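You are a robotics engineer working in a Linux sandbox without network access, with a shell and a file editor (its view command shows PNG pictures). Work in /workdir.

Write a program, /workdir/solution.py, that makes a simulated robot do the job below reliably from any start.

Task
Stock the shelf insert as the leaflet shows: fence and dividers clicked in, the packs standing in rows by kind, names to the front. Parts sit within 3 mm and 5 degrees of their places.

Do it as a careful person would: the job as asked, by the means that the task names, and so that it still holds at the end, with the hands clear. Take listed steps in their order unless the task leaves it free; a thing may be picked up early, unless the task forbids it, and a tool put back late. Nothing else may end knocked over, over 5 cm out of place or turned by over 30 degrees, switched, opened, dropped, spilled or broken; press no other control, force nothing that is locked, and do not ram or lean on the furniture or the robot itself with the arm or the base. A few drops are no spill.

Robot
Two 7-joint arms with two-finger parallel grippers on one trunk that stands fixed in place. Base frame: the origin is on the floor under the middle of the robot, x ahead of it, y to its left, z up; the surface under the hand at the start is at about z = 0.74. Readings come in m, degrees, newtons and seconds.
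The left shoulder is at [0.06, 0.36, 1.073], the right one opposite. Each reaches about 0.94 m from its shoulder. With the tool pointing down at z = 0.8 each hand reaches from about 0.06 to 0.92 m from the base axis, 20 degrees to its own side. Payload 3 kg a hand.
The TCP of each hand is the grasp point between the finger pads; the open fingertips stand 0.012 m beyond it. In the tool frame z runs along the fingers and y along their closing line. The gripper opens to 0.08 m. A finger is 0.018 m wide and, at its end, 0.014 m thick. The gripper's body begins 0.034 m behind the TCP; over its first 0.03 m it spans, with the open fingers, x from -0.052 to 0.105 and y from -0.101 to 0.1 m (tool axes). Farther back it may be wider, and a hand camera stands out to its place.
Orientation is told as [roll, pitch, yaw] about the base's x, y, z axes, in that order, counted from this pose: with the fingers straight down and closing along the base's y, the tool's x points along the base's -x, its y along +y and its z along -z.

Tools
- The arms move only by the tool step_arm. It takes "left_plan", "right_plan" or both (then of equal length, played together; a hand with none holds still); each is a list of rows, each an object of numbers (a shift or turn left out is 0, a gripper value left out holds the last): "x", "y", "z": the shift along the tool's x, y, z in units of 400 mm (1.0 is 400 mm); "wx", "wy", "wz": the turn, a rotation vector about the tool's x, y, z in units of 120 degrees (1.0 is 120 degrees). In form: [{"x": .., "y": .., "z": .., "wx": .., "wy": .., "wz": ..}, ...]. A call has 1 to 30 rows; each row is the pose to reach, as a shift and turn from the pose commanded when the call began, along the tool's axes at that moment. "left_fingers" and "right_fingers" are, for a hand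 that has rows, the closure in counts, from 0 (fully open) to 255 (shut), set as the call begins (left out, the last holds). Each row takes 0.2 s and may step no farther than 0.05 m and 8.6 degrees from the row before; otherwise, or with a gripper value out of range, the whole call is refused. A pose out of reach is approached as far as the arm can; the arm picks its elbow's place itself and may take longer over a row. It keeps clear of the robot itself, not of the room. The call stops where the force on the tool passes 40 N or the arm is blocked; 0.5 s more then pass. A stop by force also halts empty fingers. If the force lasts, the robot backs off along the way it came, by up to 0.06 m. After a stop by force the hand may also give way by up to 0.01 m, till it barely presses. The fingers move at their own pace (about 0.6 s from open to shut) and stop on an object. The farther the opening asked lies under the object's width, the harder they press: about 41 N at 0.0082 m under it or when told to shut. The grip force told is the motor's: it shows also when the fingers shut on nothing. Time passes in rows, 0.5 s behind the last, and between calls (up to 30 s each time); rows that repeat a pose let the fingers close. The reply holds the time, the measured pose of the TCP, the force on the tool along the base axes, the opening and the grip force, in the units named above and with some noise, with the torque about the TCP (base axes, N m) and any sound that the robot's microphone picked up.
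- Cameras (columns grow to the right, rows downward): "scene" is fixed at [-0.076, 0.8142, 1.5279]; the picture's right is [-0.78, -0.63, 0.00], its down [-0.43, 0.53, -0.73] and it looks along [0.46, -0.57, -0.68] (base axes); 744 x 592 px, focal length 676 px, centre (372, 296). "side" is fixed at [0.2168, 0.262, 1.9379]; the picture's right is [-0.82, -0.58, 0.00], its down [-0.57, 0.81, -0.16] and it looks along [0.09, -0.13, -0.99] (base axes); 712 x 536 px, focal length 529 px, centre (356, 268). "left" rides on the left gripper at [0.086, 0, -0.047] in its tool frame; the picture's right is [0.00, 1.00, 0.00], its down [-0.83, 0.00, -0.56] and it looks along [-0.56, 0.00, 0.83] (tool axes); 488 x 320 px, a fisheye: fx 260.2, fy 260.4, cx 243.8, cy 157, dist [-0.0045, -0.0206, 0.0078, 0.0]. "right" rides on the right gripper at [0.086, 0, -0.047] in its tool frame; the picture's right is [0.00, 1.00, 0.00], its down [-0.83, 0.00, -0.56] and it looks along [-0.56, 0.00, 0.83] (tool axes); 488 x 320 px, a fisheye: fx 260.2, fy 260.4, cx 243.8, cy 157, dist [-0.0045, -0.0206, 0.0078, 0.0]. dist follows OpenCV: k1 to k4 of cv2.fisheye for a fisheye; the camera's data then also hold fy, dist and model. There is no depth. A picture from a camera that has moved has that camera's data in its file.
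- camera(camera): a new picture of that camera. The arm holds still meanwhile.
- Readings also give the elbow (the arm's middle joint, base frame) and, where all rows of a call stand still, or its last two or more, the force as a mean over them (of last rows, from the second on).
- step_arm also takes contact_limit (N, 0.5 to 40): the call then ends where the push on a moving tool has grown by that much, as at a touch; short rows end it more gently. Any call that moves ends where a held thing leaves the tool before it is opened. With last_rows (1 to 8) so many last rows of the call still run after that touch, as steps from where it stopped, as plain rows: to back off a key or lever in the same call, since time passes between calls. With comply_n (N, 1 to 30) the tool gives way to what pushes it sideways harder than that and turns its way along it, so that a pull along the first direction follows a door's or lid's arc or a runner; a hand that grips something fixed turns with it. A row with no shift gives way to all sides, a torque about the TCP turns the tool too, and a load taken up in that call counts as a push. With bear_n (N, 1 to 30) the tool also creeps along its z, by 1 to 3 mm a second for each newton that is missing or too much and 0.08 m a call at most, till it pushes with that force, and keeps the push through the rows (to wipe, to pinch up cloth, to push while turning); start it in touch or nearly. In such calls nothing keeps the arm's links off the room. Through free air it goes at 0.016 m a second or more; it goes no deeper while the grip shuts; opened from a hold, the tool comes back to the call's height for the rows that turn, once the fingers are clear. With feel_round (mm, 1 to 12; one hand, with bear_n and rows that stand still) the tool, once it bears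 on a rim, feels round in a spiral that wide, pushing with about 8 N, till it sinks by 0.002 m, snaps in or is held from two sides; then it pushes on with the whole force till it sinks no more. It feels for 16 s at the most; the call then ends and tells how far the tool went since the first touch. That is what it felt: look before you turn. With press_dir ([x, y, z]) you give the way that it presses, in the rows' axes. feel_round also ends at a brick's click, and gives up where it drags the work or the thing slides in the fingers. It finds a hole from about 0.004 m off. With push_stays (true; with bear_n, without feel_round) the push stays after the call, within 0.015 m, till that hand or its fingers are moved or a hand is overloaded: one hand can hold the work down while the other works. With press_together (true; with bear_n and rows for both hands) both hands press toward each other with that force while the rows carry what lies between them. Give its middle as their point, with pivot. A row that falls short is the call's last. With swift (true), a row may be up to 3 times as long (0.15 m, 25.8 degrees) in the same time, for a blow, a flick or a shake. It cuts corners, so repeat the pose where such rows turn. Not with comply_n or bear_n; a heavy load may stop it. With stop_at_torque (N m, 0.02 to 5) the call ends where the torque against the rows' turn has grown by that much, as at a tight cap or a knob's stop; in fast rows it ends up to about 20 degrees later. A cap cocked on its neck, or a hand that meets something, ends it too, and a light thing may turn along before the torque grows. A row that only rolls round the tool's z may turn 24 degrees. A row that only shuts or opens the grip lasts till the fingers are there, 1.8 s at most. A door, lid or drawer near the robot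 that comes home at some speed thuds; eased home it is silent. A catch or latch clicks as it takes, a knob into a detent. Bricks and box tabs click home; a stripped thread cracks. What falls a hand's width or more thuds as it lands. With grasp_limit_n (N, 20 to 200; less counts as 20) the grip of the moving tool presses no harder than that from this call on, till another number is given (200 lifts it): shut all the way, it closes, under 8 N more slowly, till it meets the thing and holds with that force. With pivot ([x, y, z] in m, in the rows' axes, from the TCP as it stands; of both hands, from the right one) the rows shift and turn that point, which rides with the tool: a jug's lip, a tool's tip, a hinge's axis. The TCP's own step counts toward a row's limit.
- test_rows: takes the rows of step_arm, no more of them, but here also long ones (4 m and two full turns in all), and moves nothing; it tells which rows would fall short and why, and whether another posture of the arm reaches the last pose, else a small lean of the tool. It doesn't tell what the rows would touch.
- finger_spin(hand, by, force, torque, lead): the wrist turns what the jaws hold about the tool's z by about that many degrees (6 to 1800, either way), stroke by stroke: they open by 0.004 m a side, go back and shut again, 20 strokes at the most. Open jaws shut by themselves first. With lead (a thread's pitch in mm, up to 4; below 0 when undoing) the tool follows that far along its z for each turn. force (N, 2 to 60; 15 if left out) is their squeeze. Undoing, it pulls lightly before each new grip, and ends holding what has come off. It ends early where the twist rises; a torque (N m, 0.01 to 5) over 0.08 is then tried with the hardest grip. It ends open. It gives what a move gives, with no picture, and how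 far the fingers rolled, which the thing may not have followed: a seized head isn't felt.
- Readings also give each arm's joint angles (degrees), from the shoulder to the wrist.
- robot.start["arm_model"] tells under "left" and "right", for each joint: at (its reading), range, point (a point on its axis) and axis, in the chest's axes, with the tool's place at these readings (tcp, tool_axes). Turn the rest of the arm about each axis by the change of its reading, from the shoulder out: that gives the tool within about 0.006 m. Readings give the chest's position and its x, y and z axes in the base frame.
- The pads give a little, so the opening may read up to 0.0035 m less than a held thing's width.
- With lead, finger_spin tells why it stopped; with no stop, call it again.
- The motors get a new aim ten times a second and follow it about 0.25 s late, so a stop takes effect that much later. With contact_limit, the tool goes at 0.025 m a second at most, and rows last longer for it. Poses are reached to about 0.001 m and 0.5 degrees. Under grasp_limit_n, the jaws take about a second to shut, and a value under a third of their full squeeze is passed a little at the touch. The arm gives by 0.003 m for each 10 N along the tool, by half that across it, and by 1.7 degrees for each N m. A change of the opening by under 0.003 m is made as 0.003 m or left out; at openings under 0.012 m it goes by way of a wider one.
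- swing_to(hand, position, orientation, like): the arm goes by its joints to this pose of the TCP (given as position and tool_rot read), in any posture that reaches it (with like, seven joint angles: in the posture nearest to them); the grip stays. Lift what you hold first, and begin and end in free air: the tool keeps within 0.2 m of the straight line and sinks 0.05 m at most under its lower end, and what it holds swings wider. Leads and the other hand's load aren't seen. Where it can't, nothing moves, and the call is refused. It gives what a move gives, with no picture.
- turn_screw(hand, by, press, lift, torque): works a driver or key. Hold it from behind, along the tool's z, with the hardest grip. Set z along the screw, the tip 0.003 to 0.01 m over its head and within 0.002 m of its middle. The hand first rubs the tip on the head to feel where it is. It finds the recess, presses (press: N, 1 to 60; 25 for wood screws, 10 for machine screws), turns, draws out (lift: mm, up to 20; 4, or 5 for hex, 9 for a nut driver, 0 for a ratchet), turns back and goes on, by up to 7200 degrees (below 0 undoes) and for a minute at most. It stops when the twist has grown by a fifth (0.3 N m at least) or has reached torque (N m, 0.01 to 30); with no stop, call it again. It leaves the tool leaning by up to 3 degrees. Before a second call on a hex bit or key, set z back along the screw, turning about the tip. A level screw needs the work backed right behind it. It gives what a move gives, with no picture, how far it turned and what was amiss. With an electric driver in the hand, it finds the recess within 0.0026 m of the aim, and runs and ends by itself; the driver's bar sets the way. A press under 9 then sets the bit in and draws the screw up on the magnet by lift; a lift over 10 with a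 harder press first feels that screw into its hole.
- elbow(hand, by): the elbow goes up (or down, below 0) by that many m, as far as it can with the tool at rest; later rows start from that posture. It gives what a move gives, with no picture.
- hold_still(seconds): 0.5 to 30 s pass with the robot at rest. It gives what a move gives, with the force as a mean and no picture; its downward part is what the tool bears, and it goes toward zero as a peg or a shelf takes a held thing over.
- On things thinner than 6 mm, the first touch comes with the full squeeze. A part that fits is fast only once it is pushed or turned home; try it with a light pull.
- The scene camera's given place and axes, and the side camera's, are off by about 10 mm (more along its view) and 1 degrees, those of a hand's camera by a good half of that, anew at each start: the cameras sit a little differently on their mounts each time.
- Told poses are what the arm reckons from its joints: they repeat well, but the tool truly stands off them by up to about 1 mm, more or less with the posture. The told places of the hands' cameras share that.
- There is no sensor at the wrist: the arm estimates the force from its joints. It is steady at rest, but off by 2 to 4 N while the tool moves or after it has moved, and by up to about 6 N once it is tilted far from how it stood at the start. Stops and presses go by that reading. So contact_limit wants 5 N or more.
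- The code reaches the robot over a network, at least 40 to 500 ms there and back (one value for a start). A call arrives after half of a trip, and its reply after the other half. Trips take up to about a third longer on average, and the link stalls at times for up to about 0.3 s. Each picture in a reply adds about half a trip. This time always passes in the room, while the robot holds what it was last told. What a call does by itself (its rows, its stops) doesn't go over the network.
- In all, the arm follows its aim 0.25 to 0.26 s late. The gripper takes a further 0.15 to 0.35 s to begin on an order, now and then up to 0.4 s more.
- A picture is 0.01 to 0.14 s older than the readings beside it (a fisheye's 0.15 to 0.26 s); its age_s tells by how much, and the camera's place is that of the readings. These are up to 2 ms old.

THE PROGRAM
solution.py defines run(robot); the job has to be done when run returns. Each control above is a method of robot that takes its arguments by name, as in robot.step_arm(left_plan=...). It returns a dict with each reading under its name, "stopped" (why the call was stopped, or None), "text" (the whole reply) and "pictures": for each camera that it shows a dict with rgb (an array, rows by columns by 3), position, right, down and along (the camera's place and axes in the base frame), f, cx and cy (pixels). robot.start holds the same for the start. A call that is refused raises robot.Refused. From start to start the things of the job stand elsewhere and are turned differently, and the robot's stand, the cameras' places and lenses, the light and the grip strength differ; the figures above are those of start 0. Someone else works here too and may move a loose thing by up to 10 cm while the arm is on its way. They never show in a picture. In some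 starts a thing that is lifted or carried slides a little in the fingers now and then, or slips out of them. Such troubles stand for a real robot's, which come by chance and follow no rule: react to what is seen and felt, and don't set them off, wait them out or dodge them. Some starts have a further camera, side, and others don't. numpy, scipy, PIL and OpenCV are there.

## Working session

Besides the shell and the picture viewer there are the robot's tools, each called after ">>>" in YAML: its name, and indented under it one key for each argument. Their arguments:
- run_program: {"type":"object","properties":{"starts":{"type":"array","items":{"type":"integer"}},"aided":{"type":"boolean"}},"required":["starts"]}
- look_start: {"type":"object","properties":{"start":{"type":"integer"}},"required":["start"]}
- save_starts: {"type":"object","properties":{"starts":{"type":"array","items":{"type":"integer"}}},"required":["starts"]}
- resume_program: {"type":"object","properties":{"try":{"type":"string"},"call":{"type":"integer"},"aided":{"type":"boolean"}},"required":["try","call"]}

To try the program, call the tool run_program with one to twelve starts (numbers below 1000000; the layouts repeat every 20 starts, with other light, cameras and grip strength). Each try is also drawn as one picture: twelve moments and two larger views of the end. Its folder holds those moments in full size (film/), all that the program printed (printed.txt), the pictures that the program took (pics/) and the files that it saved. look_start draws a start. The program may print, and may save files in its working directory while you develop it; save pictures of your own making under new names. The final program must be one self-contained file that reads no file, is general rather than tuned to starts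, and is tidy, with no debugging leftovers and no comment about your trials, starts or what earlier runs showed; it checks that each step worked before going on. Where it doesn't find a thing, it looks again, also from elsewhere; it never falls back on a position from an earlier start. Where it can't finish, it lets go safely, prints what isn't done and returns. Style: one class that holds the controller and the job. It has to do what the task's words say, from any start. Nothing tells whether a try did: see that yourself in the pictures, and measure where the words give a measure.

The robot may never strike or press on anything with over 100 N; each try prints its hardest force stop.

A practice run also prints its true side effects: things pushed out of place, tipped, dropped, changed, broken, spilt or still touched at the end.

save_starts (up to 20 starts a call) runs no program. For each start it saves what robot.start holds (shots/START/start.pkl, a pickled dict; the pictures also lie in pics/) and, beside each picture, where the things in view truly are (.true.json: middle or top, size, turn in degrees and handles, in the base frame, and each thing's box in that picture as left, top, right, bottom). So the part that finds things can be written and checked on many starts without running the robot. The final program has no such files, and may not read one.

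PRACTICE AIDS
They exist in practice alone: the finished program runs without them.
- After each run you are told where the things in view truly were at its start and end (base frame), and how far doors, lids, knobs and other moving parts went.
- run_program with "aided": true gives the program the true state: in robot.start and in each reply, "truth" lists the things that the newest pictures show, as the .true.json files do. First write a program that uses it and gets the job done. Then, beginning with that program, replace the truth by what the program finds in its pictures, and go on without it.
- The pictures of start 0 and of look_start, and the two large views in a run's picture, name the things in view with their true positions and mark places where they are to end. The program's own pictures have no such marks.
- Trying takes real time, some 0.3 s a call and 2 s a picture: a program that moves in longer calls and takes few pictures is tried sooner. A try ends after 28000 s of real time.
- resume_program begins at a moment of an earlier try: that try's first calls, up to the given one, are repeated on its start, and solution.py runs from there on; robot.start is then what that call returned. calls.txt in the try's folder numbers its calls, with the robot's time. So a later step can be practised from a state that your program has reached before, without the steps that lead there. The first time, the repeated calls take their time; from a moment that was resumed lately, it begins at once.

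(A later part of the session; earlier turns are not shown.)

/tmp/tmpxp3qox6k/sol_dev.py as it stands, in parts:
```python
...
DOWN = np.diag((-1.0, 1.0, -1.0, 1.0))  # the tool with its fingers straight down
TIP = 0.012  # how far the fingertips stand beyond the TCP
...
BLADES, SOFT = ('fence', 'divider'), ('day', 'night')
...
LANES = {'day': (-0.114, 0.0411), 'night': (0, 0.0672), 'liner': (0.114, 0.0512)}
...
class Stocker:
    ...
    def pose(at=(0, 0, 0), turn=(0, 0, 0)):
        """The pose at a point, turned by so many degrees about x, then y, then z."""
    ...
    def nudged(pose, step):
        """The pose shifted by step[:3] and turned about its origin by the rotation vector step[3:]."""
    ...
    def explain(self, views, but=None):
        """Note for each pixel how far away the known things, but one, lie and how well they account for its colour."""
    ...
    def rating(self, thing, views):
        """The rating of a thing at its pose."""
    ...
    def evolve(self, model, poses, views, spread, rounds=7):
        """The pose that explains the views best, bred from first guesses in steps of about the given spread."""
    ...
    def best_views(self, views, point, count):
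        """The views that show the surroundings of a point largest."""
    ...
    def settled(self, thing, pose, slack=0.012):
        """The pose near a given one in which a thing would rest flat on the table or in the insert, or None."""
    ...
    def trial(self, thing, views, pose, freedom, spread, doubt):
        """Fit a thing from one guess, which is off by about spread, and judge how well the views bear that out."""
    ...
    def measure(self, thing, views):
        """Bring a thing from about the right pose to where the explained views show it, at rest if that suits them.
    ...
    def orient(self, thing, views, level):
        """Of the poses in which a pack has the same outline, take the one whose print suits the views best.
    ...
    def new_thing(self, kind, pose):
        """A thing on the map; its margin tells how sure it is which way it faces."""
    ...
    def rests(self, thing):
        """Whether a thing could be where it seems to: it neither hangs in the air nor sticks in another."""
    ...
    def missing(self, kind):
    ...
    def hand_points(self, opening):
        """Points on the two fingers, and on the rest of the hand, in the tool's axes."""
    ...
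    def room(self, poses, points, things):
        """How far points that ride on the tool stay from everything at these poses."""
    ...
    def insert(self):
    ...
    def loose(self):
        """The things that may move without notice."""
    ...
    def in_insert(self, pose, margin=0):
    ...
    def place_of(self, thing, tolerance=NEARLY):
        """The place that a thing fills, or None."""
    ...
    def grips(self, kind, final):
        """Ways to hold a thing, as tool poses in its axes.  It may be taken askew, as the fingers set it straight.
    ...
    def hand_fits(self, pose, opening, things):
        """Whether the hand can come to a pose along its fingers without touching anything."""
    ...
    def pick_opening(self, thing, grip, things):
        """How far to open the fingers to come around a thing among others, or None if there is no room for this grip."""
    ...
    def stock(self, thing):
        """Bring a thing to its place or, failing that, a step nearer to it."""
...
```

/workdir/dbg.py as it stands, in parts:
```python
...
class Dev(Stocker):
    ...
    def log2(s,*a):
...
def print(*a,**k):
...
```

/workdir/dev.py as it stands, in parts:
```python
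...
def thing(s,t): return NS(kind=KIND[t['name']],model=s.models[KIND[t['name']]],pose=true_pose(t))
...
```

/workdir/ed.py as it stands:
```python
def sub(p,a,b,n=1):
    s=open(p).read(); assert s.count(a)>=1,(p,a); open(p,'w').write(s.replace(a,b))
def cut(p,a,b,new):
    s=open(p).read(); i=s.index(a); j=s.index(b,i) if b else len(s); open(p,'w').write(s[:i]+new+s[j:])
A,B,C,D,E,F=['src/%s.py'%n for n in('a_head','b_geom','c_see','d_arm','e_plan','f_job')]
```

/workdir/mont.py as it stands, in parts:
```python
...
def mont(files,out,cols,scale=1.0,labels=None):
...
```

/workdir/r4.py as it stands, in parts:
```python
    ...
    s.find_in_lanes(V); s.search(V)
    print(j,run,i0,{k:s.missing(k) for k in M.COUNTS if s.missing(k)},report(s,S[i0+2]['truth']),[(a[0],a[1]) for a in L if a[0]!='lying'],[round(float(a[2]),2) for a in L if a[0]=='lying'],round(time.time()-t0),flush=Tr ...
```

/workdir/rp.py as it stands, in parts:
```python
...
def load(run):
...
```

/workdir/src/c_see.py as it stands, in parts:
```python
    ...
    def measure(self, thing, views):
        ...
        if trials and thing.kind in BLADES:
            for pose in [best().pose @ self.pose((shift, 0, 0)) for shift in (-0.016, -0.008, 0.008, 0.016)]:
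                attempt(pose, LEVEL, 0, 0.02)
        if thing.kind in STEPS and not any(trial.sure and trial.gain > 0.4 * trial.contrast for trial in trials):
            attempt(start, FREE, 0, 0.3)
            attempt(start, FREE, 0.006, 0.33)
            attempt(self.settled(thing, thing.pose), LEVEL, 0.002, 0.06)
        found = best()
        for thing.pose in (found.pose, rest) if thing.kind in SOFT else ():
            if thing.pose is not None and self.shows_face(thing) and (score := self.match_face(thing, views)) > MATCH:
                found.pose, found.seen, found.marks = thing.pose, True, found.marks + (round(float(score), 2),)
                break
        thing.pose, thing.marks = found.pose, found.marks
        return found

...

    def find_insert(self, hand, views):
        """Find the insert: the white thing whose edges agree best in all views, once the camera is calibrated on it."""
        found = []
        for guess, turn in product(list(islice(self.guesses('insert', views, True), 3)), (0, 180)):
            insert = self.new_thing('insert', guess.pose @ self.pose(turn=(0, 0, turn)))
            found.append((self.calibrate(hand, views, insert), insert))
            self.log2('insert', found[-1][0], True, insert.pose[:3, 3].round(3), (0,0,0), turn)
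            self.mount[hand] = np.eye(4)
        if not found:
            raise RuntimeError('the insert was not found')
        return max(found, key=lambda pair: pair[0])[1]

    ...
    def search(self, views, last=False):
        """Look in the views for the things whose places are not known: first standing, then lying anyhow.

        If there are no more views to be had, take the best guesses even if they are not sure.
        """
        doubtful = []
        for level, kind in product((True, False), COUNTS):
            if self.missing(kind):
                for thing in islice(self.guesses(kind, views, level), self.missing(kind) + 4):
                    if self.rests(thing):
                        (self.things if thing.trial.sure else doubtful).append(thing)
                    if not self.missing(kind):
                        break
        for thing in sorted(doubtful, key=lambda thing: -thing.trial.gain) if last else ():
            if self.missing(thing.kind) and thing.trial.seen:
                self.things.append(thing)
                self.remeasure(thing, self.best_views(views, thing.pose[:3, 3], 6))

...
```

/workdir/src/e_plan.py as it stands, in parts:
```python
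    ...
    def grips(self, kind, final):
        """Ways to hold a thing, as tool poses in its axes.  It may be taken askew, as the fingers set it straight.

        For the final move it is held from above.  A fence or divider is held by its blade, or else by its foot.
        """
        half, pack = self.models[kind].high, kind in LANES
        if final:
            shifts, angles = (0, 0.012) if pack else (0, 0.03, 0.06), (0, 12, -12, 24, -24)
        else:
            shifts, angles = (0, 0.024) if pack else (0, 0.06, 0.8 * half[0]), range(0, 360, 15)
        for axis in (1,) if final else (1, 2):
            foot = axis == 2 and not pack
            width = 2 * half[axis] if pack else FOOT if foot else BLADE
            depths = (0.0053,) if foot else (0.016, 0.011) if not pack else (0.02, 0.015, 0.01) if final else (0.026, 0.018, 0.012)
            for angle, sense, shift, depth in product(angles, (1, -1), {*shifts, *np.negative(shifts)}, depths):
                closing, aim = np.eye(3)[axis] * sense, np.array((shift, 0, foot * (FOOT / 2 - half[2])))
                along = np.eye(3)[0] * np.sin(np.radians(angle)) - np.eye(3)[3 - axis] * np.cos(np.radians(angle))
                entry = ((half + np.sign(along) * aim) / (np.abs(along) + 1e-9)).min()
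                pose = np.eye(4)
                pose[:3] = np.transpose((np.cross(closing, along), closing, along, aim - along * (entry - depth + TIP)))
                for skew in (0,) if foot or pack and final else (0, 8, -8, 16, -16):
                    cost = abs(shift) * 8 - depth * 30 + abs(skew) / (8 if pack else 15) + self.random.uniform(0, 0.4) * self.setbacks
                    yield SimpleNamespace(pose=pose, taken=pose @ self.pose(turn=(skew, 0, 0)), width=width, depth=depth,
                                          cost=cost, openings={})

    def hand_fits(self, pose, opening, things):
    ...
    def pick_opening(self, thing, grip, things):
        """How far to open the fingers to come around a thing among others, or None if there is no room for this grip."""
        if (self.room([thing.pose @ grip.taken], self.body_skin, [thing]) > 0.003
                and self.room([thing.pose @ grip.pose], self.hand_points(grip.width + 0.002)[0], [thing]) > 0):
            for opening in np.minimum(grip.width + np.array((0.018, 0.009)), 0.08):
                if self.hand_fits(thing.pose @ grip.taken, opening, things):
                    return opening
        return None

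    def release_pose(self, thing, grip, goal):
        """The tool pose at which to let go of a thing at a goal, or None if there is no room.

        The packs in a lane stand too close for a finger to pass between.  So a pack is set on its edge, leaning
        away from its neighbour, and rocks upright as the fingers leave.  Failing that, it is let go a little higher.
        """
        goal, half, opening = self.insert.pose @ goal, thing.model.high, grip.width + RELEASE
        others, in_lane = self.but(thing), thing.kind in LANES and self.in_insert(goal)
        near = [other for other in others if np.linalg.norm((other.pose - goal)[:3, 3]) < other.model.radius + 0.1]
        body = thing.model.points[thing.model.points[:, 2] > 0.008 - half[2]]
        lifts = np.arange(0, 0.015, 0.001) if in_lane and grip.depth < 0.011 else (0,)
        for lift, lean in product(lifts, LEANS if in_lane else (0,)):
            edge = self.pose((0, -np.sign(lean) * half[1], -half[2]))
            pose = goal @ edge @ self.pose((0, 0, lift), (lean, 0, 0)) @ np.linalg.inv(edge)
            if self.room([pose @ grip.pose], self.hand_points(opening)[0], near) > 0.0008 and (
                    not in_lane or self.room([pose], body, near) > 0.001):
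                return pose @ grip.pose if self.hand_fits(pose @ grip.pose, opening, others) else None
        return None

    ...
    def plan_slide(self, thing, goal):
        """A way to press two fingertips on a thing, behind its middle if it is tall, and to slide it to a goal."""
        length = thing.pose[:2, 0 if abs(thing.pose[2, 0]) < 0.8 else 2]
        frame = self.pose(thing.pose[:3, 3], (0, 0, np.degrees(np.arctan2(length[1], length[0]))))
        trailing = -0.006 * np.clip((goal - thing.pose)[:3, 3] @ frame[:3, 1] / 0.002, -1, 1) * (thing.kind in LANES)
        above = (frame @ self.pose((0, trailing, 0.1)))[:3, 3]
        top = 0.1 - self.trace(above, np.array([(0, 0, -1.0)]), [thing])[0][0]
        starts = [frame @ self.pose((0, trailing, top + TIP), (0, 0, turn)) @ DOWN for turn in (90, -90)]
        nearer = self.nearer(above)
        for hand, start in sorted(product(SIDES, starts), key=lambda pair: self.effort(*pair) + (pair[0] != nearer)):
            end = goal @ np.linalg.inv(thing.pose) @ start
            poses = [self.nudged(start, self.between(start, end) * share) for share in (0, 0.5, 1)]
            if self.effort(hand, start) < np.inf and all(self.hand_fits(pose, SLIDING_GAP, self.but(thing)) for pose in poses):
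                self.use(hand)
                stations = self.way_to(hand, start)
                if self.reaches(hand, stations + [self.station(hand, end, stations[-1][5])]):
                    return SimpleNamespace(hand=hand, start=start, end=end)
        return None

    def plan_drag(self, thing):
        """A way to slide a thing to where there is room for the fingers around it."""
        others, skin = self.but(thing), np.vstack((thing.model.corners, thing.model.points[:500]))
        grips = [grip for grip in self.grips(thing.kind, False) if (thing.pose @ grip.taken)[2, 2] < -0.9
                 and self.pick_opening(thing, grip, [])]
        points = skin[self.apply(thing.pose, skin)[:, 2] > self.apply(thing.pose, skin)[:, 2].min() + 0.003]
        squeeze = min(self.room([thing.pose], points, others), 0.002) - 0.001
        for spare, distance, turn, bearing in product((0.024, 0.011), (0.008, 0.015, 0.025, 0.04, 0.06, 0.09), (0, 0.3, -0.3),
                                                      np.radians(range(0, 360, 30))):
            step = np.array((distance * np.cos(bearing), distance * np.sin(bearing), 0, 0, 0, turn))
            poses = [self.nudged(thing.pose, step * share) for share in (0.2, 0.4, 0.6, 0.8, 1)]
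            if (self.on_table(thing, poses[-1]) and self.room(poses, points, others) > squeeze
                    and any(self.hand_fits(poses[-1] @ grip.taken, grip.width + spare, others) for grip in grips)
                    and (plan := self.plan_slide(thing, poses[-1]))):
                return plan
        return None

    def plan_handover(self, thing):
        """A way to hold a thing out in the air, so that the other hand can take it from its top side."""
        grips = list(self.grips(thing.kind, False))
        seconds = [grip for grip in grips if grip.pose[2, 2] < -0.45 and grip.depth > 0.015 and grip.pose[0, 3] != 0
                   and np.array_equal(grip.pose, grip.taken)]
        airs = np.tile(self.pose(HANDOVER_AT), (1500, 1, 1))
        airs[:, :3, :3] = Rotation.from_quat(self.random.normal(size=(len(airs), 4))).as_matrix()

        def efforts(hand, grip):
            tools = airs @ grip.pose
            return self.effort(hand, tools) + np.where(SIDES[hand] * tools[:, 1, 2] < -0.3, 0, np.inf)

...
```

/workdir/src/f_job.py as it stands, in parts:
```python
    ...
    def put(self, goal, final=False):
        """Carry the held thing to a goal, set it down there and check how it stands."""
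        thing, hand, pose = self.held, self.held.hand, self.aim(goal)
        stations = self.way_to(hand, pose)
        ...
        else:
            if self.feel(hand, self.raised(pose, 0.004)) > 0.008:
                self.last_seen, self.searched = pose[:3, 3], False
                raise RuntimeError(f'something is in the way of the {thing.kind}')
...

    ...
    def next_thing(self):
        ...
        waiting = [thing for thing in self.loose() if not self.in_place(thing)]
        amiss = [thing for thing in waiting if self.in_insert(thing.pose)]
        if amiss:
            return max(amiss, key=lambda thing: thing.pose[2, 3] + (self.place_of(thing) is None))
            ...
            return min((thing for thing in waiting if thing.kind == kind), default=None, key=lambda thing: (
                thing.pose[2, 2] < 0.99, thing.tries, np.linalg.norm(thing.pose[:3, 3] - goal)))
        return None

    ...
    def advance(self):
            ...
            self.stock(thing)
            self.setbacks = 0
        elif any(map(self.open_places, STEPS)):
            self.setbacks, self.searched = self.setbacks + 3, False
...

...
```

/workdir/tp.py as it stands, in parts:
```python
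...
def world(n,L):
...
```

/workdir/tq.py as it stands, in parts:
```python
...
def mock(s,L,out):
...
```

```bash
cd /workdir; cat tp.py; python - <<'E'
from ed import *
sub(C,"""        for thing.pose in (found.pose, rest) if thing.kind in SOFT else ():
""","""        for thing.pose in () if thing.kind not in SOFT else (found.pose,) if found.sure else (found.pose, rest):
""")
sub(E,"""            depths = (0.0053,) if foot else (0.016, 0.011) if not pack else (0.02, 0.015, 0.01) if final else (0.026, 0.018, 0.012)
            for angle, sense, shift, depth in product(angles, (1, -1), {*shifts, *np.negative(shifts)}, depths):
""","""            depths = (0.0053,) if foot else pack_depths if pack else (0.016, 0.011)
            for angle, sense, shift, depth in product(angles, (1, -1), {*shifts, *np.negative(shifts)}, depths):
                shallow = pack and depth < 0.01
                if shallow and angle % 90:
                    continue
""")
sub(E,"""            shifts, angles = (0, 0.012) if pack else (0, 0.03, 0.06), (0, 12, -12, 24, -24)
""","""            shifts, angles = (0, 0.012) if pack else (0, 0.03, 0.06), (0, 12, -12, 24, -24)
            pack_depths = 0.02, 0.015, 0.01
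""")
sub(E,"""            shifts, angles = (0, 0.024) if pack else (0, 0.06, 0.8 * half[0]), range(0, 360, 15)
""","""            shifts, angles = (0, 0.024) if pack else (0, 0.06, 0.8 * half[0]), range(0, 360, 15)
            pack_depths = 0.026, 0.018, 0.012, 0.008
""")
sub(E,"""                    cost = abs(shift) * 8 - depth * 30 + abs(skew) / (8 if pack else 15) + self.random.uniform(0, 0.4) * self.setbacks
                    yield SimpleNamespace(pose=pose, taken=pose @ self.pose(turn=(skew, 0, 0)), width=width, depth=depth,
                                          cost=cost, openings={})
""","""                    cost = (abs(shift) * 8 - depth * 30 + 3 * shallow + abs(skew) / (8 if pack else 15)
                            + self.random.uniform(0, 0.4) * self.setbacks)
                    yield SimpleNamespace(pose=pose, taken=pose @ self.pose(turn=(skew, 0, 0)), width=width, depth=depth,
                                          shallow=shallow, cost=cost, openings={})
""")
sub(E,"""        grips = list(self.grips(thing.kind, False))
        seconds""","""        grips = [grip for grip in self.grips(thing.kind, False) if not grip.shallow]
        seconds""")
sub(E,"""        starts = [frame @ self.pose((0, trailing, top + TIP), (0, 0, turn)) @ DOWN for turn in (90, -90)]
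""","""        turns = (90, -90, 0, 180) if thing.kind in LANES and abs(thing.pose[2, 1]) > 0.99 else (90, -90)
        starts = [frame @ self.pose((0, trailing, top + 0.009 * np.sin(np.radians(abs(lean)))), (0, lean, turn)) @ DOWN
                  @ self.pose((0, 0, -TIP)) for turn, lean in product(turns, (0, 20, -20, 35, -35))]
""")
sub(F,"""> 0.008:
                self.last_seen""","""> (0.008 if final else 0.025):
                self.last_seen""")
sub(F,"""        amiss = [thing for thing in waiting if self.in_insert(thing.pose)]
""","""        amiss = [thing for thing in waiting if self.in_insert(thing.pose, 0.05 * (self.settled(thing, thing.pose) is None))]
""")
sub(F,"""                thing.pose[2, 2] < 0.99, thing.tries, np.linalg.norm(thing.pose[:3, 3] - goal)))
""","""                thing.tries + 1.5 * (thing.pose[2, 2] < 0.99), np.linalg.norm(thing.pose[:3, 3] - goal)))
""")
sub(F,"""            self.setbacks = 0
        elif any""","""            self.setbacks = max(0, thing.tries - thing.slides - 4)
        elif any""")
E
```

```text
from dev import *
LAY=pickle.load(open('lay.pkl','rb'))
class R:
    Refused=ValueError
    start={h+k:v for h,sg in M.SIDES.items() for k,v in(('_position',[.38,.5*sg,1.2]),('_tool_rot',[0,0,0]),('_joint angles',[0,0,0,0,0,0,-20]),('_width',.08))}
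    def test_rows(s,**k): return dict(text='every row is in reach')
def world(n,L):
    s=Stocker(R()); s.use=lambda h:None; s.log=lambda *a:L.append(a); s.table=np.array([[.25,-.7],[1,.7]])
    s.things=[s.new_thing(KIND[t['name']],true_pose(t)) for t in LAY[n]]
    for t in s.things:
        if t.kind=='leaflet': t.pose=t.pose@s.pose((0,.02,0))
    if not any(t.kind=='insert' for t in s.things): return None
    s.table[:,1]+=s.insert.pose[1,3]
    return s
if __name__=='__main__':
  for n in map(int,sys.argv[1:]):
    L=[]; s=world(n,L); t0=time.time()
    if not s: print(n,'no insert'); continue
    out=[]; leans=[]
    for k in range(30):
        t=s.next_thing()
        if not t: break
        t.tries+=1; p=s.plan_final(t) or s.plan_aside(t,np.eye(4))
        if not p:
            out.append(f'{t.kind} {t.pose[:2,3].round(2)} NOPLAN')
            if t.pose[2,2]<.99:
                h=s.plan_handover(t); out.append(str(L[-1]))
            if t.tries>1 or t.pose[2,2]<.99: t.pose=s.insert.pose@s.open_places(t.kind)[0]; t.clicked=t.kind in M.BLADES
            continue
        a=L[-1]
        if p.final and t.kind in M.LANES: leans.append(f'{np.degrees(np.arcsin(a[8][0][0])):.0f}/{a[5]*1000:.0f}')
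        if not p.final or a[2]>1.2: out.append(f'{t.kind} {t.pose[:2,3].round(2)} {p.hand} final={p.final} c={a[2]} {a[7]}>{a[8][0]}')
        t.pose=s.insert.pose@p.goal; t.clicked=p.final and t.kind in M.BLADES
    print(n,round(time.time()-t0,1),len(s.things),' '.join(leans) if n<2 else '',*out,sep='\n   ' if out else ' ')
```

```bash
cd /workdir; python - <<'E'
from ed import *
sub(E,"""for turn, lean in product(turns, (0, 20, -20, 35, -35))]""","""for turn, lean in product(turns, leans)]""")
sub(E,"""        starts = [frame @""","""        leans = (0,) if thing.pose[2, 2] > 0.99 else (0, 20, -20, 35, -35)
        starts = [frame @""")
sub('r4.py',"""    print(j,run""","""    pickle.dump((s.table,[(t.kind,t.pose,t.clicked) for t in s.things]),open(f'v/case{j}.pkl','wb'))
    print(j,run""")
E
(OMP_NUM_THREADS=1 python r4.py all 0 > o0 2>&1 &  OMP_NUM_THREADS=1 python r4.py all 1 > o1 2>&1; wait); sort -n o0 o1 | cut -c1-190
```

```text
0 023_start201 95 {} ['day t16/15 e[ 0. -1. -0.]'] [] [0.62, 0.46] 29
1 023_start201 121 {} ['day t49/49 e[ 1. -1.  0.]'] [] [0.66, 0.48] 31
2 023_start201 188 {'liner': 1} ['liner t90/0 e[-66.  20. -17.]', 'day t0/0 e[ 4. -0.  1.]'] [] [] 26
3 023_start202 99 {'day': 1} ['day t75/0 e[-59. -17. -15.]'] [] [0.63, 0.47] 38
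4 023_start203 114 {} ['day t90/90 e[ 1. -2.  0.]'] [] [0.77, 0.48] 17
5 023_start204 119 {} ['night t90/90 e[-1.  1. -1.]'] [] [] 14
6 023_start205 109 {'night': 1} ['night t43/0 e[-112.  355.  -20.]'] [] [] 26
7 023_start206 121 {} [] [] [] 8
8 023_start206 151 {} ['liner t33/33 e[-0. -2. -1.]'] [] [] 25
9 023_start207 89 {} [] [] [] 8
10 023_start207 117 {} ['day t76/76 e[ 1. -0.  1.]'] [] [0.62, 0.47] 29
11 023_start207 178 {} ['liner t39/39 e[ 1.  0. -1.]'] [] [] 20
12 023_start208 147 {} ['liner t11/12 e[-0. -0. -0.]'] [] [] 14
13 023_start208 175 {} ['liner t90/90 e[-1. -0.  0.]'] [] [] 24
14 023_start210 101 {} ['day t90/90 e[-1. -1.  0.]'] [] [0.87, 0.49] 18
15 023_start211 91 {} ['day t17/17 e[-1.  1.  0.]'] [] [0.59, 0.47] 36
16 023_start211 117 {} [] [] [] 8
17 023_start211 163 {} ['night t90/90 e[ 0.  1. -1.]'] [] [] 17
18 023_start214 89 {} [] [] [0.63, 0.48] 35
19 023_start214 111 {} ['day t90/90 e[1. 3. 0.]'] [] [0.82, 0.47] 20
20 023_start215 95 {} [] [] [] 6
21 023_start215 135 {} [] [] [] 13
22 022_start137 123 {} ['night t90/90 e[ 2.  1. -1.]'] [] [] 17
23 022_start137 263 {'night': 1} ['night t180/0 e[-64.  -0.   0.]'] [] [] 31
24 022_start139 51 {} [] [] [] 28
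25 022_start139 126 {} [] [] [0.62, 0.48] 35
```

```bash
cd /workdir; (OMP_NUM_THREADS=1 python r4.py 2,3 > o0 2>&1 &  OMP_NUM_THREADS=1 python r4.py 6,23 > o1 2>&1; wait); cat o0 o1 | cut -c1-150; cat > q1.py <<'E'
from rp import *
ims=[]
for run,i in (('023_start201',188),('023_start202',99),('023_start205',109),('022_start137',263)):
    S=pickle.load(open(f'runs/{run}/shots.pkl','rb')); ims+=[S[i+k]['pic']['rgb'][...,::-1] for k in (2,14,15)]
    print([(t['name'][5:9],t['centre'],t['tilt'],t['yaw']) for t in S[i+2]['truth'] if t['tilt']>2])
mont(ims,'v/m.png',3)
E
python q1.py
```

```text
liner True False [ 0.59  -0.133  0.788] (0.49, 0.65, 0.12, 1.21, 0.05, 0.06) 0.66
liner True False [ 0.588 -0.145  0.776] (0.56, 0.69, 0.13, 1.25, 0.03, 0.3) 0.54
liner True False [ 0.591 -0.124  0.788] (0.51, 0.69, 0.16, 1.46, 0.11, 0.06) 0.4
liner True False [ 0.588 -0.127  0.788] (0.49, 0.64, 0.09, 1.2, 0.02, 0.06) 0.4
liner True False [ 0.593 -0.141  0.771] (0.6, 0.68, 0.11, 0.97, 0.07, 0.33) 0.31
liner False False [ 0.594 -0.148  0.798] (0.52, 0.7, 0.14, 1.18, 0.46, 0.33) 0.66
liner False False [ 0.595 -0.135  0.804] (0.72, 0.84, 0.19, 1.44, 0.61, 0.33) 0.55
liner False False [ 0.569 -0.128  0.798] (0.71, 0.79, 0.25, 1.27, 0.21, 0.3) 0.51
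liner False False [ 0.588 -0.144  0.776] (0.62, 0.7, 0.15, 1.04, -0.16, 0.03) 0.5
liner False False [ 0.592 -0.143  0.788] (0.61, 0.71, 0.11, 1.16, -0.11, 0.06) 0.49
2 023_start201 188 {'liner': 1} ['liner t90/0 e[-66.  20. -17.]', 'day t0/0 e[ 4. -0.  1.]'] [] [] 34
lying 90 0.6314737 [ 0.407 -0.002  0.771]
lying -90 0.4655684 [ 0.41  -0.019  0.771]
day True False [0.453 0.146 0.789] (0.21, 0.7, 0.09, 1.0, 0.03, 0.33) 0.5
day True False [0.439 0.147 0.777] (-0.04, 0.7, 0.11, 0.96, 0.0, 0.3) 0.34
day True False [0.471 0.174 0.78 ] (0.01, 0.56, 0.03, 1.17, 0.11, 0.0) 0.32
day True False [0.448 0.15  0.794] (0.09, 0.67, 0.08, 1.16, -0.16, 0.06) 0.27
day True False [ 0.719 -0.056  0.78 ] (0.2, 0.9, 0.0, 0.43, 0.11, 0.0) 0.25
day False False [0.442 0.145 0.8  ] (0.14, 0.79, 0.13, 1.15, 0.26, 0.03) 0.5
day False False [0.454 0.14  0.794] (0.61, 0.87, 0.16, 0.81, 0.0, 0.06) 0.46
day False False [0.456 0.13  0.8  ] (0.46, 0.86, 0.17, 1.23, 0.12, 0.06) 0.45
day False False [0.473 0.126 0.757] (0.16, 0.87, 0.06, 1.16, -0.0, 0.06) 0.42
day False False [0.453 0.137 0.8  ] (0.47, 0.85, 0.14, 1.18, 0.0, 0.06) 0.36
3 023_start202 99 {'day': 1} ['day t75/0 e[-59. -17. -15.]'] [] [] 44
night True False [0.475 0.07  0.789] (0.6, 0.63, 0.1, 1.96, 0.28, 0.33) 0.56
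night True False [0.471 0.049 0.794] (0.44, 0.53, 0.08, 1.98, 0.19, 0.06) 0.42
night True False [0.472 0.069 0.794] (0.35, 0.48, 0.06, 1.57, 0.01, 0.06) 0.32
night True False [0.472 0.063 0.786] (0.65, 0.64, 0.11, 1.99, 0.36, 0.33) 0.32
night True False [0.475 0.06  0.794] (0.43, 0.46, 0.08, 1.86, 0.04, 0.06) 0.21
night False False [0.472 0.054 0.797] (0.77, 0.77, 0.3, 2.09, 0.61, 0.33) 0.56
night False False [0.471 0.062 0.782] (0.47, 0.54, 0.18, 1.48, 0.06, 0.0) 0.48
night False False [0.475 0.065 0.795] (0.37, 0.52, 0.17, 1.54, 0.39, 0.33) 0.39
night False False [0.473 0.061 0.782] (0.45, 0.55, 0.22, 1.38, 0.09, 0.03) 0.38
night False False [0.472 0.058 0.783] (0.39, 0.47, 0.1, 1.48, 0.08, 0.3) 0.38
6 023_start205 109 {'night': 1} ['night t43/0 e[-112.  355.  -20.]'] [] [] 32
night True False [0.566 0.012 0.779] (0.54, 0.55, 0.09, 1.32, 0.06, 0.33) 0.66
night True False [0.566 0.01  0.78 ] (0.55, 0.55, 0.1, 1.31, 0.08, 0.33) 0.44
night True False [ 0.568 -0.004  0.794] (0.48, 0.51, 0.1, 1.46, -0.03, 0.06) 0.39
night True False [0.562 0.004 0.781] (0.58, 0.57, 0.12, 1.27, 0.08, 0.33) 0.35
night True False [ 0.564 -0.     0.794] (0.63, 0.6, 0.12, 1.32, -0.03, 0.06) 0.34
night False False [0.561 0.007 0.782] (0.58, 0.63, 0.09, 1.03, 0.12, 0.0) 0.7
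night False False [ 0.559 -0.001  0.797] (0.54, 0.61, 0.16, 1.29, -0.21, 0.33) 0.56
night False False [0.549 0.    0.806] (0.57, 0.64, 0.23, 1.41, 0.05, 0.33) 0.53
night False False [0.556 0.001 0.803] (0.81, 0.83, 0.45, 1.07, 0.02, 0.33) 0.45
night False False [0.564 0.005 0.782] (0.57, 0.63, 0.1, 1.07, -0.07, 0.0) 0.37
23 022_start137 263 {'night': 1} ['night t180/0 e[-64.  -0.   0.]'] [] [] 32
[('line', [0.592, -0.135, 0.805], 90, 1.0)]
[(' day', [0.286, 0.282, 0.757], 90, 6.0), (' day', [0.462, 0.131, 0.808], 75, -155.0)]
[(' nig', [0.471, 0.053, 0.799], 43, -22.0)]
[(' nig', [0.565, -0.001, 0.793], 180, -87.0)]
```

View /workdir/v/m.png

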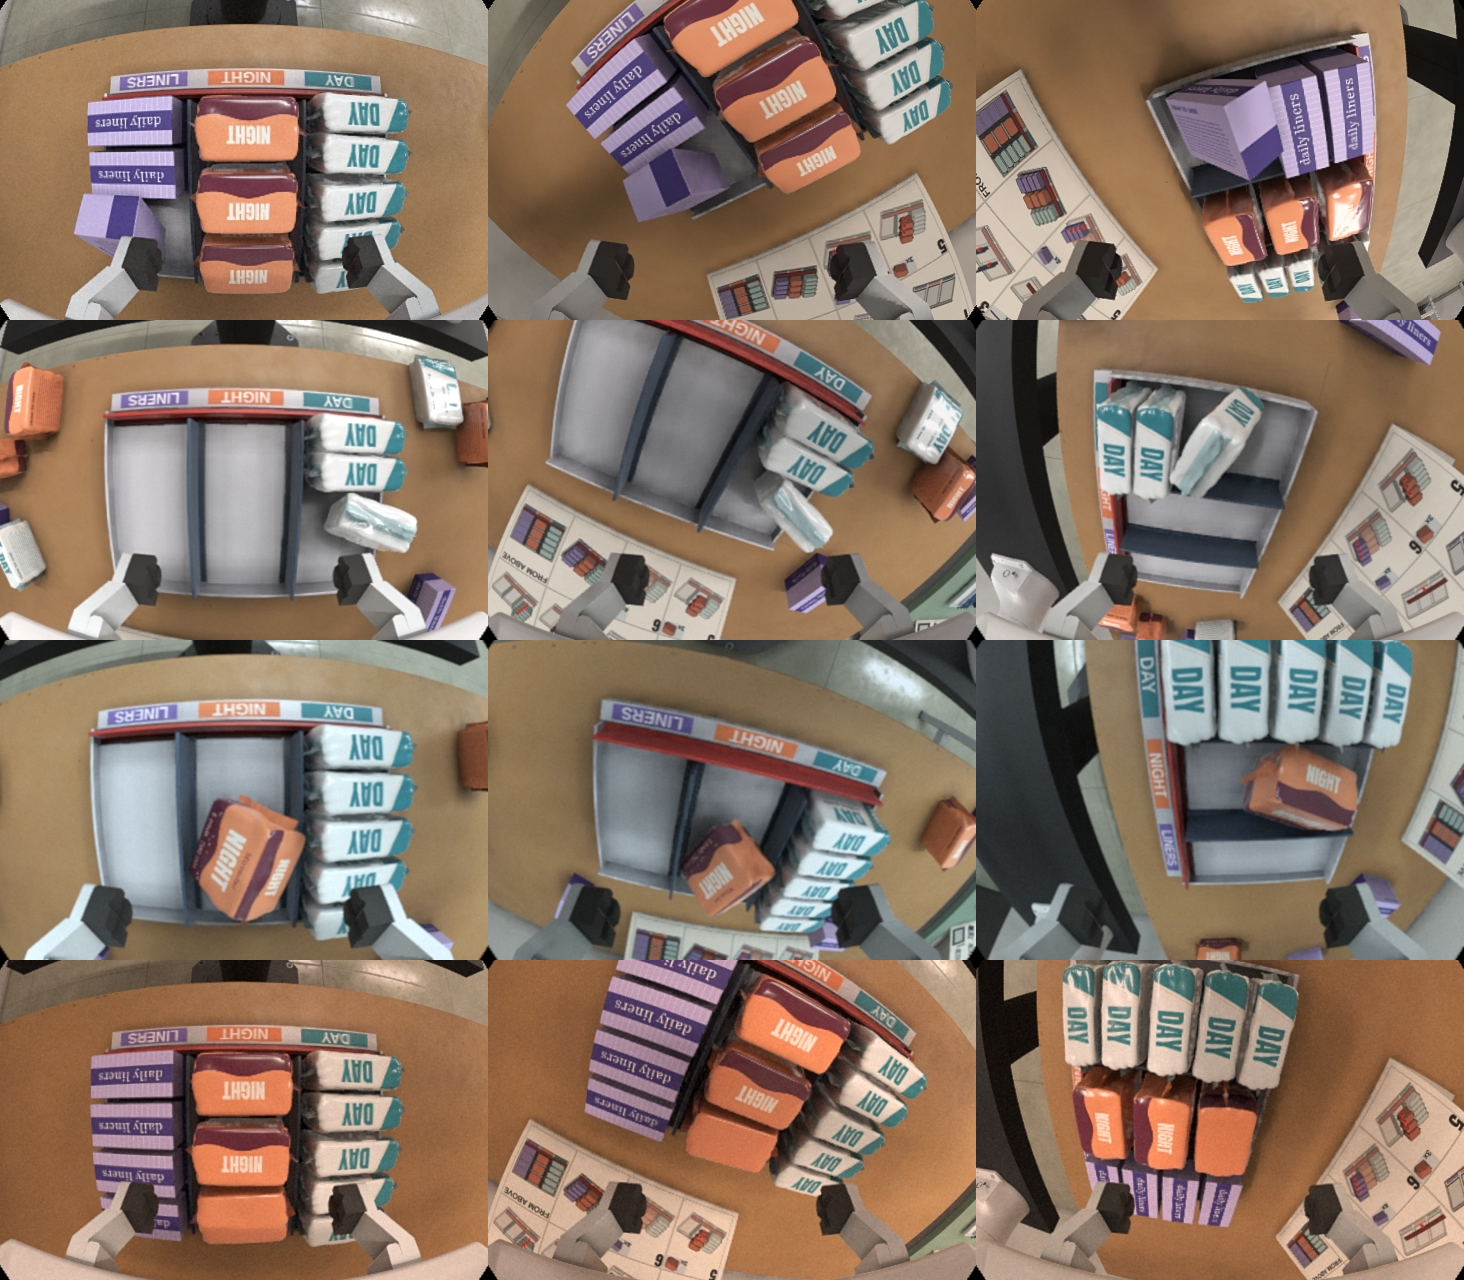

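```bash
cd /workdir; python - <<'E'
from ed import *
sub(C,"""    def find_insert(self, hand, views):""","""    def turned_about(self, thing, views):
        \"\"\"A better guess at a pack: the one that suits the views best of all ways to turn it within about its outline.\"\"\"
        self.explain(views)
        near, spread, others = self.best_views(views, thing.pose[:3, 3], 8), np.repeat((0.01, 0.2), 3), []
        for turn in Rotation.create_group('O').as_rotvec():
            start = thing.pose @ self.nudged(np.eye(4), (0, 0, 0, *turn))
            others.append(self.new_thing(thing.kind, self.evolve(thing.model, start[None], near, spread)))
        others.sort(key=lambda other: -self.rating(other, near).gain)
        for other in others[:8]:
            other.trial = self.measure(other, near)
            self.orient(other, views, False)
            self.log2('turned', False, other.trial.sure, other.pose[:3, 3].round(3), other.marks, other.pose[2, :3].round(2))
        return max(others[:8], key=lambda other: (other.trial.sure, other.trial.mark + other.trial.gain / other.trial.shown))

    def find_insert(self, hand, views):""")
sub(C,"""        for thing in sorted(doubtful, key=lambda thing: -thing.trial.gain) if last else ():
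""","""        for kind in filter(self.missing, LANES):
            likely = [thing for thing in doubtful if thing.kind == kind and thing.trial.seen]
            for thing in sorted(likely, key=lambda thing: -thing.trial.gain)[:2]:
                if self.missing(kind) and self.rests(thing := self.turned_about(thing, views)):
                    (self.things if thing.trial.sure else doubtful).append(thing)
        for thing in sorted(doubtful, key=lambda thing: -thing.trial.gain) if last else ():
""")
E
(OMP_NUM_THREADS=1 python r4.py 2,3 > o0 2>&1 &  OMP_NUM_THREADS=1 python r4.py 6,23 > o1 2>&1; wait); cat o0 o1 | grep -E '^(turned|[0-9])' | cut -c1-150
```

```text
turned False True [ 0.593 -0.136  0.804] (0.93, 0.95, 0.77, 1.71, 1.02, 0.3) [-0.77  0.64  0.  ]
turned False False [ 0.593 -0.136  0.804] (0.75, 0.86, 0.61, 1.92, 0.45, 0.3) [-0.77  0.64  0.  ]
turned False True [ 0.593 -0.136  0.804] (0.93, 0.95, 0.78, 1.71, 1.02, 0.33) [-0.77  0.64 -0.  ]
turned False False [ 0.588 -0.136  0.799] (0.72, 0.84, 0.26, 1.85, 0.45, 0.3) [-0.77  0.6  -0.19]
turned False False [ 0.575 -0.137  0.788] (0.68, 0.76, 0.14, 1.5, 0.18, 0.3) [ 0.65  0.76 -0.03]
turned False False [ 0.593 -0.136  0.804] (0.57, 0.64, 0.37, 1.91, -0.29, 0.3) [-0.77  0.64  0.01]
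turned False False [ 0.588 -0.143  0.777] (0.58, 0.67, 0.06, 1.69, 0.0, 0.3) [ 0.04  0.7  -0.71]
turned False False [ 0.592 -0.136  0.804] (0.65, 0.7, 0.33, 1.75, -0.52, 0.33) [-0.76  0.64  0.02]
2 023_start201 188 {} ['liner t90/90 e[ 1. -1. -1.]', 'day t0/0 e[ 4. -0.  1.]'] [] [] 53
turned False True [0.461 0.131 0.808] (0.73, 0.9, 0.48, 1.61, 0.37, 0.3) [0.94 0.23 0.24]
turned False False [0.456 0.124 0.813] (0.81, 0.88, 0.51, 1.58, 0.15, 0.3) [ 0.28  0.23 -0.93]
turned False False [0.455 0.132 0.807] (0.47, 0.84, 0.27, 1.73, -0.03, 0.3) [0.92 0.21 0.32]
turned False False [0.458 0.124 0.814] (0.76, 0.88, 0.51, 1.6, 0.06, 0.33) [ 0.25  0.28 -0.93]
turned False False [0.461 0.132 0.798] (0.61, 0.84, 0.24, 1.51, 0.0, 0.33) [-0.7   0.47 -0.54]
turned False False [0.457 0.132 0.807] (0.31, 0.82, 0.16, 1.8, 0.04, 0.3) [0.96 0.13 0.27]
turned False False [0.457 0.125 0.812] (0.32, 0.77, 0.21, 1.93, -0.04, 0.3) [ 0.39  0.39 -0.83]
turned False False [0.452 0.122 0.809] (0.45, 0.82, 0.11, 1.88, 0.03, 0.3) [ 0.17  0.87 -0.46]
3 023_start202 99 {} ['day t75/76 e[-1.  0.  0.]'] [] [] 64
turned False True [0.472 0.052 0.799] (0.77, 0.81, 0.43, 2.91, 0.75, 0.3) [-0.01 -0.69  0.73]
turned False False [0.471 0.055 0.793] (0.64, 0.67, 0.16, 2.88, 0.39, 0.33) [ 0.28 -0.67  0.68]
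turned False False [0.476 0.055 0.795] (0.52, 0.55, 0.2, 2.7, 0.0, 0.3) [0.13 0.83 0.55]
turned False False [0.474 0.063 0.799] (0.61, 0.63, 0.2, 2.31, 0.17, 0.3) [-0.04  0.66  0.75]
turned False False [0.471 0.053 0.794] (0.54, 0.54, 0.13, 2.63, 0.01, 0.3) [ 0.81  0.58 -0.05]
turned False False [0.474 0.059 0.782] (0.48, 0.5, 0.14, 2.92, -0.04, 0.0) [-0.  1.  0.]
turned False False [0.475 0.062 0.785] (0.48, 0.51, 0.08, 2.78, 0.06, 0.3) [-0.36  0.92  0.16]
turned False False [0.472 0.067 0.794] (0.51, 0.56, 0.11, 2.44, 0.13, 0.3) [0.45 0.42 0.79]
6 023_start205 109 {} ['night t43/43 e[ 1. -1. -0.]'] [] [] 58
turned False False [ 0.56  -0.005  0.782] (0.6, 0.56, 0.08, 2.25, 0.08, 0.0) [-0.  1. -0.]
turned False False [ 0.56  -0.002  0.798] (0.52, 0.55, 0.11, 2.39, -0.06, 0.3) [-0.21  0.96 -0.17]
turned False False [ 0.557 -0.003  0.782] (0.59, 0.55, 0.08, 2.09, 0.05, 0.0) [0. 1. 0.]
turned False False [0.565 0.005 0.782] (0.57, 0.55, 0.06, 2.3, 0.05, 0.0) [-0.  1.  0.]
turned False True [0.566 0.    0.794] (0.74, 0.76, 0.45, 1.47, 0.33, 0.0) [ 0.  0. -1.]
turned False False [0.564 0.007 0.798] (0.6, 0.58, 0.07, 2.02, 0.1, 0.3) [-0.5   0.29  0.81]
turned False False [0.565 0.003 0.804] (0.54, 0.58, 0.09, 2.08, 0.21, 0.3) [0.8  0.3  0.53]
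turned False True [0.566 0.    0.794] (0.7, 0.72, 0.41, 1.47, 0.24, 0.0) [ 0. -0. -1.]
23 022_start137 263 {} ['night t180/180 e[1. 1. 0.]'] [] [] 60
```

```bash
cd /workdir; (OMP_NUM_THREADS=1 python r4.py 2,3 > o0 2>&1 &  OMP_NUM_THREADS=1 python r4.py 6,23 > o1 2>&1; wait); cat > r5.py <<'E'
from tq import *
import os
for j in map(int,sys.argv[1:]):
    L=[]; s=world(1,L); s.table,th=pickle.load(open(f'v/case{j}.pkl','rb'))
    s.things=[s.new_thing(k,p) for k,p,c in th]
    for t,(k,p,c) in zip(s.things,th): t.clicked=c
    out=[]; mock(s,L,out); t0=time.time()
    bad=[t for t in s.loose() if s.in_insert(t.pose,.05*(s.settled(t,t.pose) is None)) and s.place_of(t) is None]
    desc=[f'{t.kind} {(np.linalg.inv(s.insert.pose)@t.pose)[:3,3]*100} up{t.pose[2,:3]}' for t in bad]
    for t in bad:
        for k in range(4):
            if not s.in_insert(t.pose,.04) or s.place_of(t) is not None: break
            try:
                s.stock(t); p=[a for a in L if a[0]=='plan']
                if p and not out[-1:][0].startswith(('drag','handover')) if out else 0: out.append(f'w{p[-1][4]} d{p[-1][5]} {p[-1][7]}')
            except RuntimeError as e: out.append(str(e)); s.setbacks+=1; break
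    print(j,desc,*[o[:90] for o in out],round(time.time()-t0),sep=' | ',flush=True)
E
(OMP_NUM_THREADS=1 python r5.py `seq 0 2 25` > o0 2>&1 &  OMP_NUM_THREADS=1 python r5.py `seq 1 2 25` > o1 2>&1; wait); sort -n o0 o1 | cut -c1-330
```

```text
0 | ['day [-14.35   2.22   6.4 ] up[-0.26  0.06  0.96]'] | 0
1 | ['day [-6.41  4.11  9.72] up[-0.07  0.75  0.66]'] | aside day [0.58 0.06]>[0.67 0.45] up=1 | w0.034 d0.012 [ 0.52 -0.15 -0.84] | 4
2 | ['liner [13.5   5.76  6.4 ] up[-0.77  0.64  0.  ]'] | aside liner [ 0.59 -0.14]>[ 0.57 -0.33] up=1 | w0.045 d0.012 [ 0.21  0.68 -0.7 ] | 3
3 | ['day [-13.18   2.71   6.8 ] up[0.94 0.23 0.24]'] | 0
4 | ['day [11.4   3.47  3.1 ] up[0. 1. 0.]'] | handover day ('left', np.float64(4.96), 0, np.float64(0.079), 0.018) | 18
5 | ['night [-0.21  6.82  4.15] up[ 0. -1. -0.]'] | aside night [ 0.6  -0.05]>[0.56 0.28] up=-0 | w0.079 d0.008 [-0.  0. -1.] | 19
6 | ['night [-0.33  3.57  5.89] up[-0.01 -0.69  0.73]'] | aside night [0.47 0.05]>[ 0.41 -0.25] up=1 | w0.055 d0.012 [-0.74  0.01 -0.68] | 9
7 | [] | 0
8 | ['liner [19.57  0.89  5.54] up[-0.54  0.1   0.84]'] | 0
9 | [] | 0
10 | ['day [-11.92   9.74   5.21] up[ 0.29 -0.93  0.25]'] | handover day ('right', np.float64(7.57), 0, np.float64(0.079), 0.018) | 12
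11 | ['liner [11.33  8.59  8.01] up[-0.39  0.49  0.78]'] | aside liner [ 0.52 -0.06]>[ 0.57 -0.28] up=1 | w0.045 d0.012 [ 0.49  0.18 -0.85] | 3
12 | ['liner [13.25  6.1   5.66] up[0.2  0.04 0.98]'] | 0
13 | [] | 0
14 | ['day [-1.11 -3.72  3.1 ] up[-0.  1. -0.]'] | drag day [ 0.  -2.5 -0. ] | drag day [ 0.8 -0.   0. ] | drag day [0.8 0.  0. ] | drag day [ 0.8 -0.   0. ] | 107
15 | ['day [-14.45  -0.85   6.4 ] up[-0.3   0.01  0.95]'] | 0
16 | ['day [-11.27   2.73   5.35] up[0. 0. 1.]'] | aside day [0.51 0.11]>[ 0.69 -0.11] up=1 | w0.034 d0.012 [-0.07  0.5  -0.87] | 4
17 | ['night [0.57 1.68 4.15] up[-0. -1. -0.]'] | aside night [ 0.5  -0.01]>[0.57 0.41] up=-0 | w0.079 d0.008 [ 0.  0. -1.] | 20
18 | [] | 0
19 | ['day [-11.04   0.49   3.1 ] up[-0.  1. -0.]'] | drag day [-0.4  -0.69  0.  ] | drag day [0.8 0.  0. ] | drag day [ 0.8  0.  -0. ] | drag day [0.8 0.  0. ] | 91
20 | [] | 0
21 | [] | 0
22 | ['night [11.46  2.12  4.15] up[-0.  1. -0.]'] | handover night ('right', np.float64(5.19), 0, np.float64(0.079), 0.018) | 17
23 | ['night [-0.02  7.94  5.35] up[ 0.  0. -1.]'] | aside night [0.57 0.  ]>[0.58 0.33] up=-1 | w0.055 d0.008 [-0.28 -0.02 -0.96] | 20
24 | ['divider [-9.48  3.38  3.33] up[-0.16 -0.97 -0.16]'] | handover divider ('left', np.float64(5.4), 0, 0.006, 0.0053) | 4
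25 | [] | 0
```

```bash
cd /workdir; python - <<'E'
from ed import *
sub(E,"""                for skew in (0,) if foot or pack and final else (0, 8, -8, 16, -16):
""","""                for skew in (0,) if foot or shallow or pack and final else (0, 8, -8, 16, -16):
""")
cut(E,"""        if (self.room([thing.pose @ grip.taken], self.body_skin""","""    def release_pose""","""        taken = thing.pose @ grip.taken
        if (self.room([taken], self.body_skin, [thing]) > 0.003
                and self.room([thing.pose @ grip.pose], self.hand_points(grip.width + 0.002)[0], [thing]) > 0):
            for opening in np.minimum(grip.width + np.array((0.018, 0.009)), 0.08):
                if self.room([taken], self.hand_points(opening)[0], [thing]) > 0 and self.hand_fits(taken, opening, things):
                    return opening
        return None

""")
cut(E,"""        squeeze = min(""","""            step = np.array""","""        squeeze = np.clip(self.room([thing.pose], points, others) - 0.001, -0.0015, 0.001)
        for spare, distance, turn, bearing in product((0.024, 0.011, 0.004), (0.008, 0.015, 0.025, 0.04, 0.06, 0.09),
                                                      (0, 0.3, -0.3), np.radians(range(0, 360, 30))):
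""")
sub(E,"""        grips = [grip for grip in self.grips(thing.kind, False) if (thing.pose @ grip.taken)[2, 2] < -0.9
                 and self.pick_opening(thing, grip, [])]""","""        grips = [grip for grip in self.grips(thing.kind, False) if (thing.pose @ grip.taken)[2, 2] < -0.9
                 and np.array_equal(grip.pose, grip.taken) and self.pick_opening(thing, grip, [])]""")
sub('r5.py',"    bad=[t for t in s.loose() if s.in_insert(t.pose,.05*(s.settled(t,t.pose) is None))","    bad=[t for t in s.loose() if s.in_insert(t.pose,.05*(t.pose[2,2]<.99))")
sub('r5.py',"s.in_insert(t.pose,.04)","s.in_insert(t.pose,.05)")
sub('r5.py',"up{t.pose[2,:3]}","up{t.pose[2,:3]} x{t.pose[:2,0]}")
E
(OMP_NUM_THREADS=1 python r5.py 14 8 0 3 4 10 22 24 > o0 2>&1 &  OMP_NUM_THREADS=1 python r5.py 13 19 1 2 6 11 16 23 > o1 2>&1; wait); sort -n o0 o1 | cut -c1-330
```

```text
0 | ['day [-14.35   2.22   6.4 ] up[-0.26  0.06  0.96] x[ 0.25 -0.93]'] | 1
1 | ['day [-6.41  4.11  9.72] up[-0.07  0.75  0.66] x[-0.38 -0.92]'] | aside day [0.58 0.06]>[0.67 0.45] up=1 | w0.034 d0.012 [ 0.52 -0.15 -0.84] | 5
2 | ['liner [13.5   5.76  6.4 ] up[-0.77  0.64  0.  ] x[0.64 0.01]'] | aside liner [ 0.59 -0.14]>[ 0.57 -0.33] up=1 | w0.045 d0.012 [ 0.21  0.68 -0.7 ] | 3
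3 | ['day [-13.18   2.71   6.8 ] up[0.94 0.23 0.24] x[-0.3  -0.14]'] | 0
4 | ['day [11.4   3.47  3.1 ] up[0. 1. 0.] x[-0.09 -1.  ]'] | handover day ('right', np.float64(5.06), 0, np.float64(0.079), 0.018) | 10
6 | ['night [-0.33  3.57  5.89] up[-0.01 -0.69  0.73] x[ 0.93 -0.37]'] | there is no way to take the night | 32
8 | ['liner [19.57  0.89  5.54] up[-0.54  0.1   0.84] x[ 0.18 -0.82]'] | 0
10 | ['day [-11.92   9.74   5.21] up[ 0.29 -0.93  0.25] x[ 0.71 -0.64]'] | aside liner [0.6 0.3]>[0.59 0.4 ] up=1 | w0.045 d0.026 [ 0.  0. -1.] | there is no way to take the day | 24
11 | ['liner [11.33  8.59  8.01] up[-0.39  0.49  0.78] x[ 0.18 -0.9 ]'] | aside liner [ 0.52 -0.06]>[ 0.57 -0.28] up=1 | w0.045 d0.012 [ 0.49  0.18 -0.85] | 3
13 | ['liner [-11.88  16.79   2.25] up[-0. -1.  0.] x[ 0.03 -1.  ]'] | drag liner [ 0.01  8.94 30.  ] | handover liner ('left', np.float64(5.08), 0, np.float64(0.068), 0.018) | 53
14 | ['day [-1.11 -3.72  3.1 ] up[-0.  1. -0.] x[ 1. -0.]'] | there is no way to take the day | 39
16 | ['day [-11.27   2.73   5.35] up[0. 0. 1.] x[ 0.14 -0.99]'] | aside day [0.51 0.11]>[ 0.69 -0.11] up=1 | w0.034 d0.012 [-0.07  0.5  -0.87] | 7
19 | ['day [-11.04   0.49   3.1 ] up[-0.  1. -0.] x[1. 0.]'] | drag day [-0.4  -0.69  0.  ] | drag day [0.8 0.  0. ] | drag day [ 0.8  0.  -0. ] | drag day [0.8 0.  0. ] | 51
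22 | ['night [11.46  2.12  4.15] up[-0.  1. -0.] x[-0.24 -0.97]'] | handover night ('right', np.float64(5.02), 0, np.float64(0.079), 0.018) | 11
23 | ['night [-0.02  7.94  5.35] up[ 0.  0. -1.] x[ 0.06 -1.  ]'] | drag night [ 0.8  0.  -0. ] | handover night ('left', np.float64(10.38), 0, np.float64(0.055), 0.012) | 43
24 | ['divider [-9.48  3.38  3.33] up[-0.16 -0.97 -0.16] x[-0.99 -0.03]'] | handover divider ('left', np.float64(5.4), 0, 0.006, 0.0053) | 4
```

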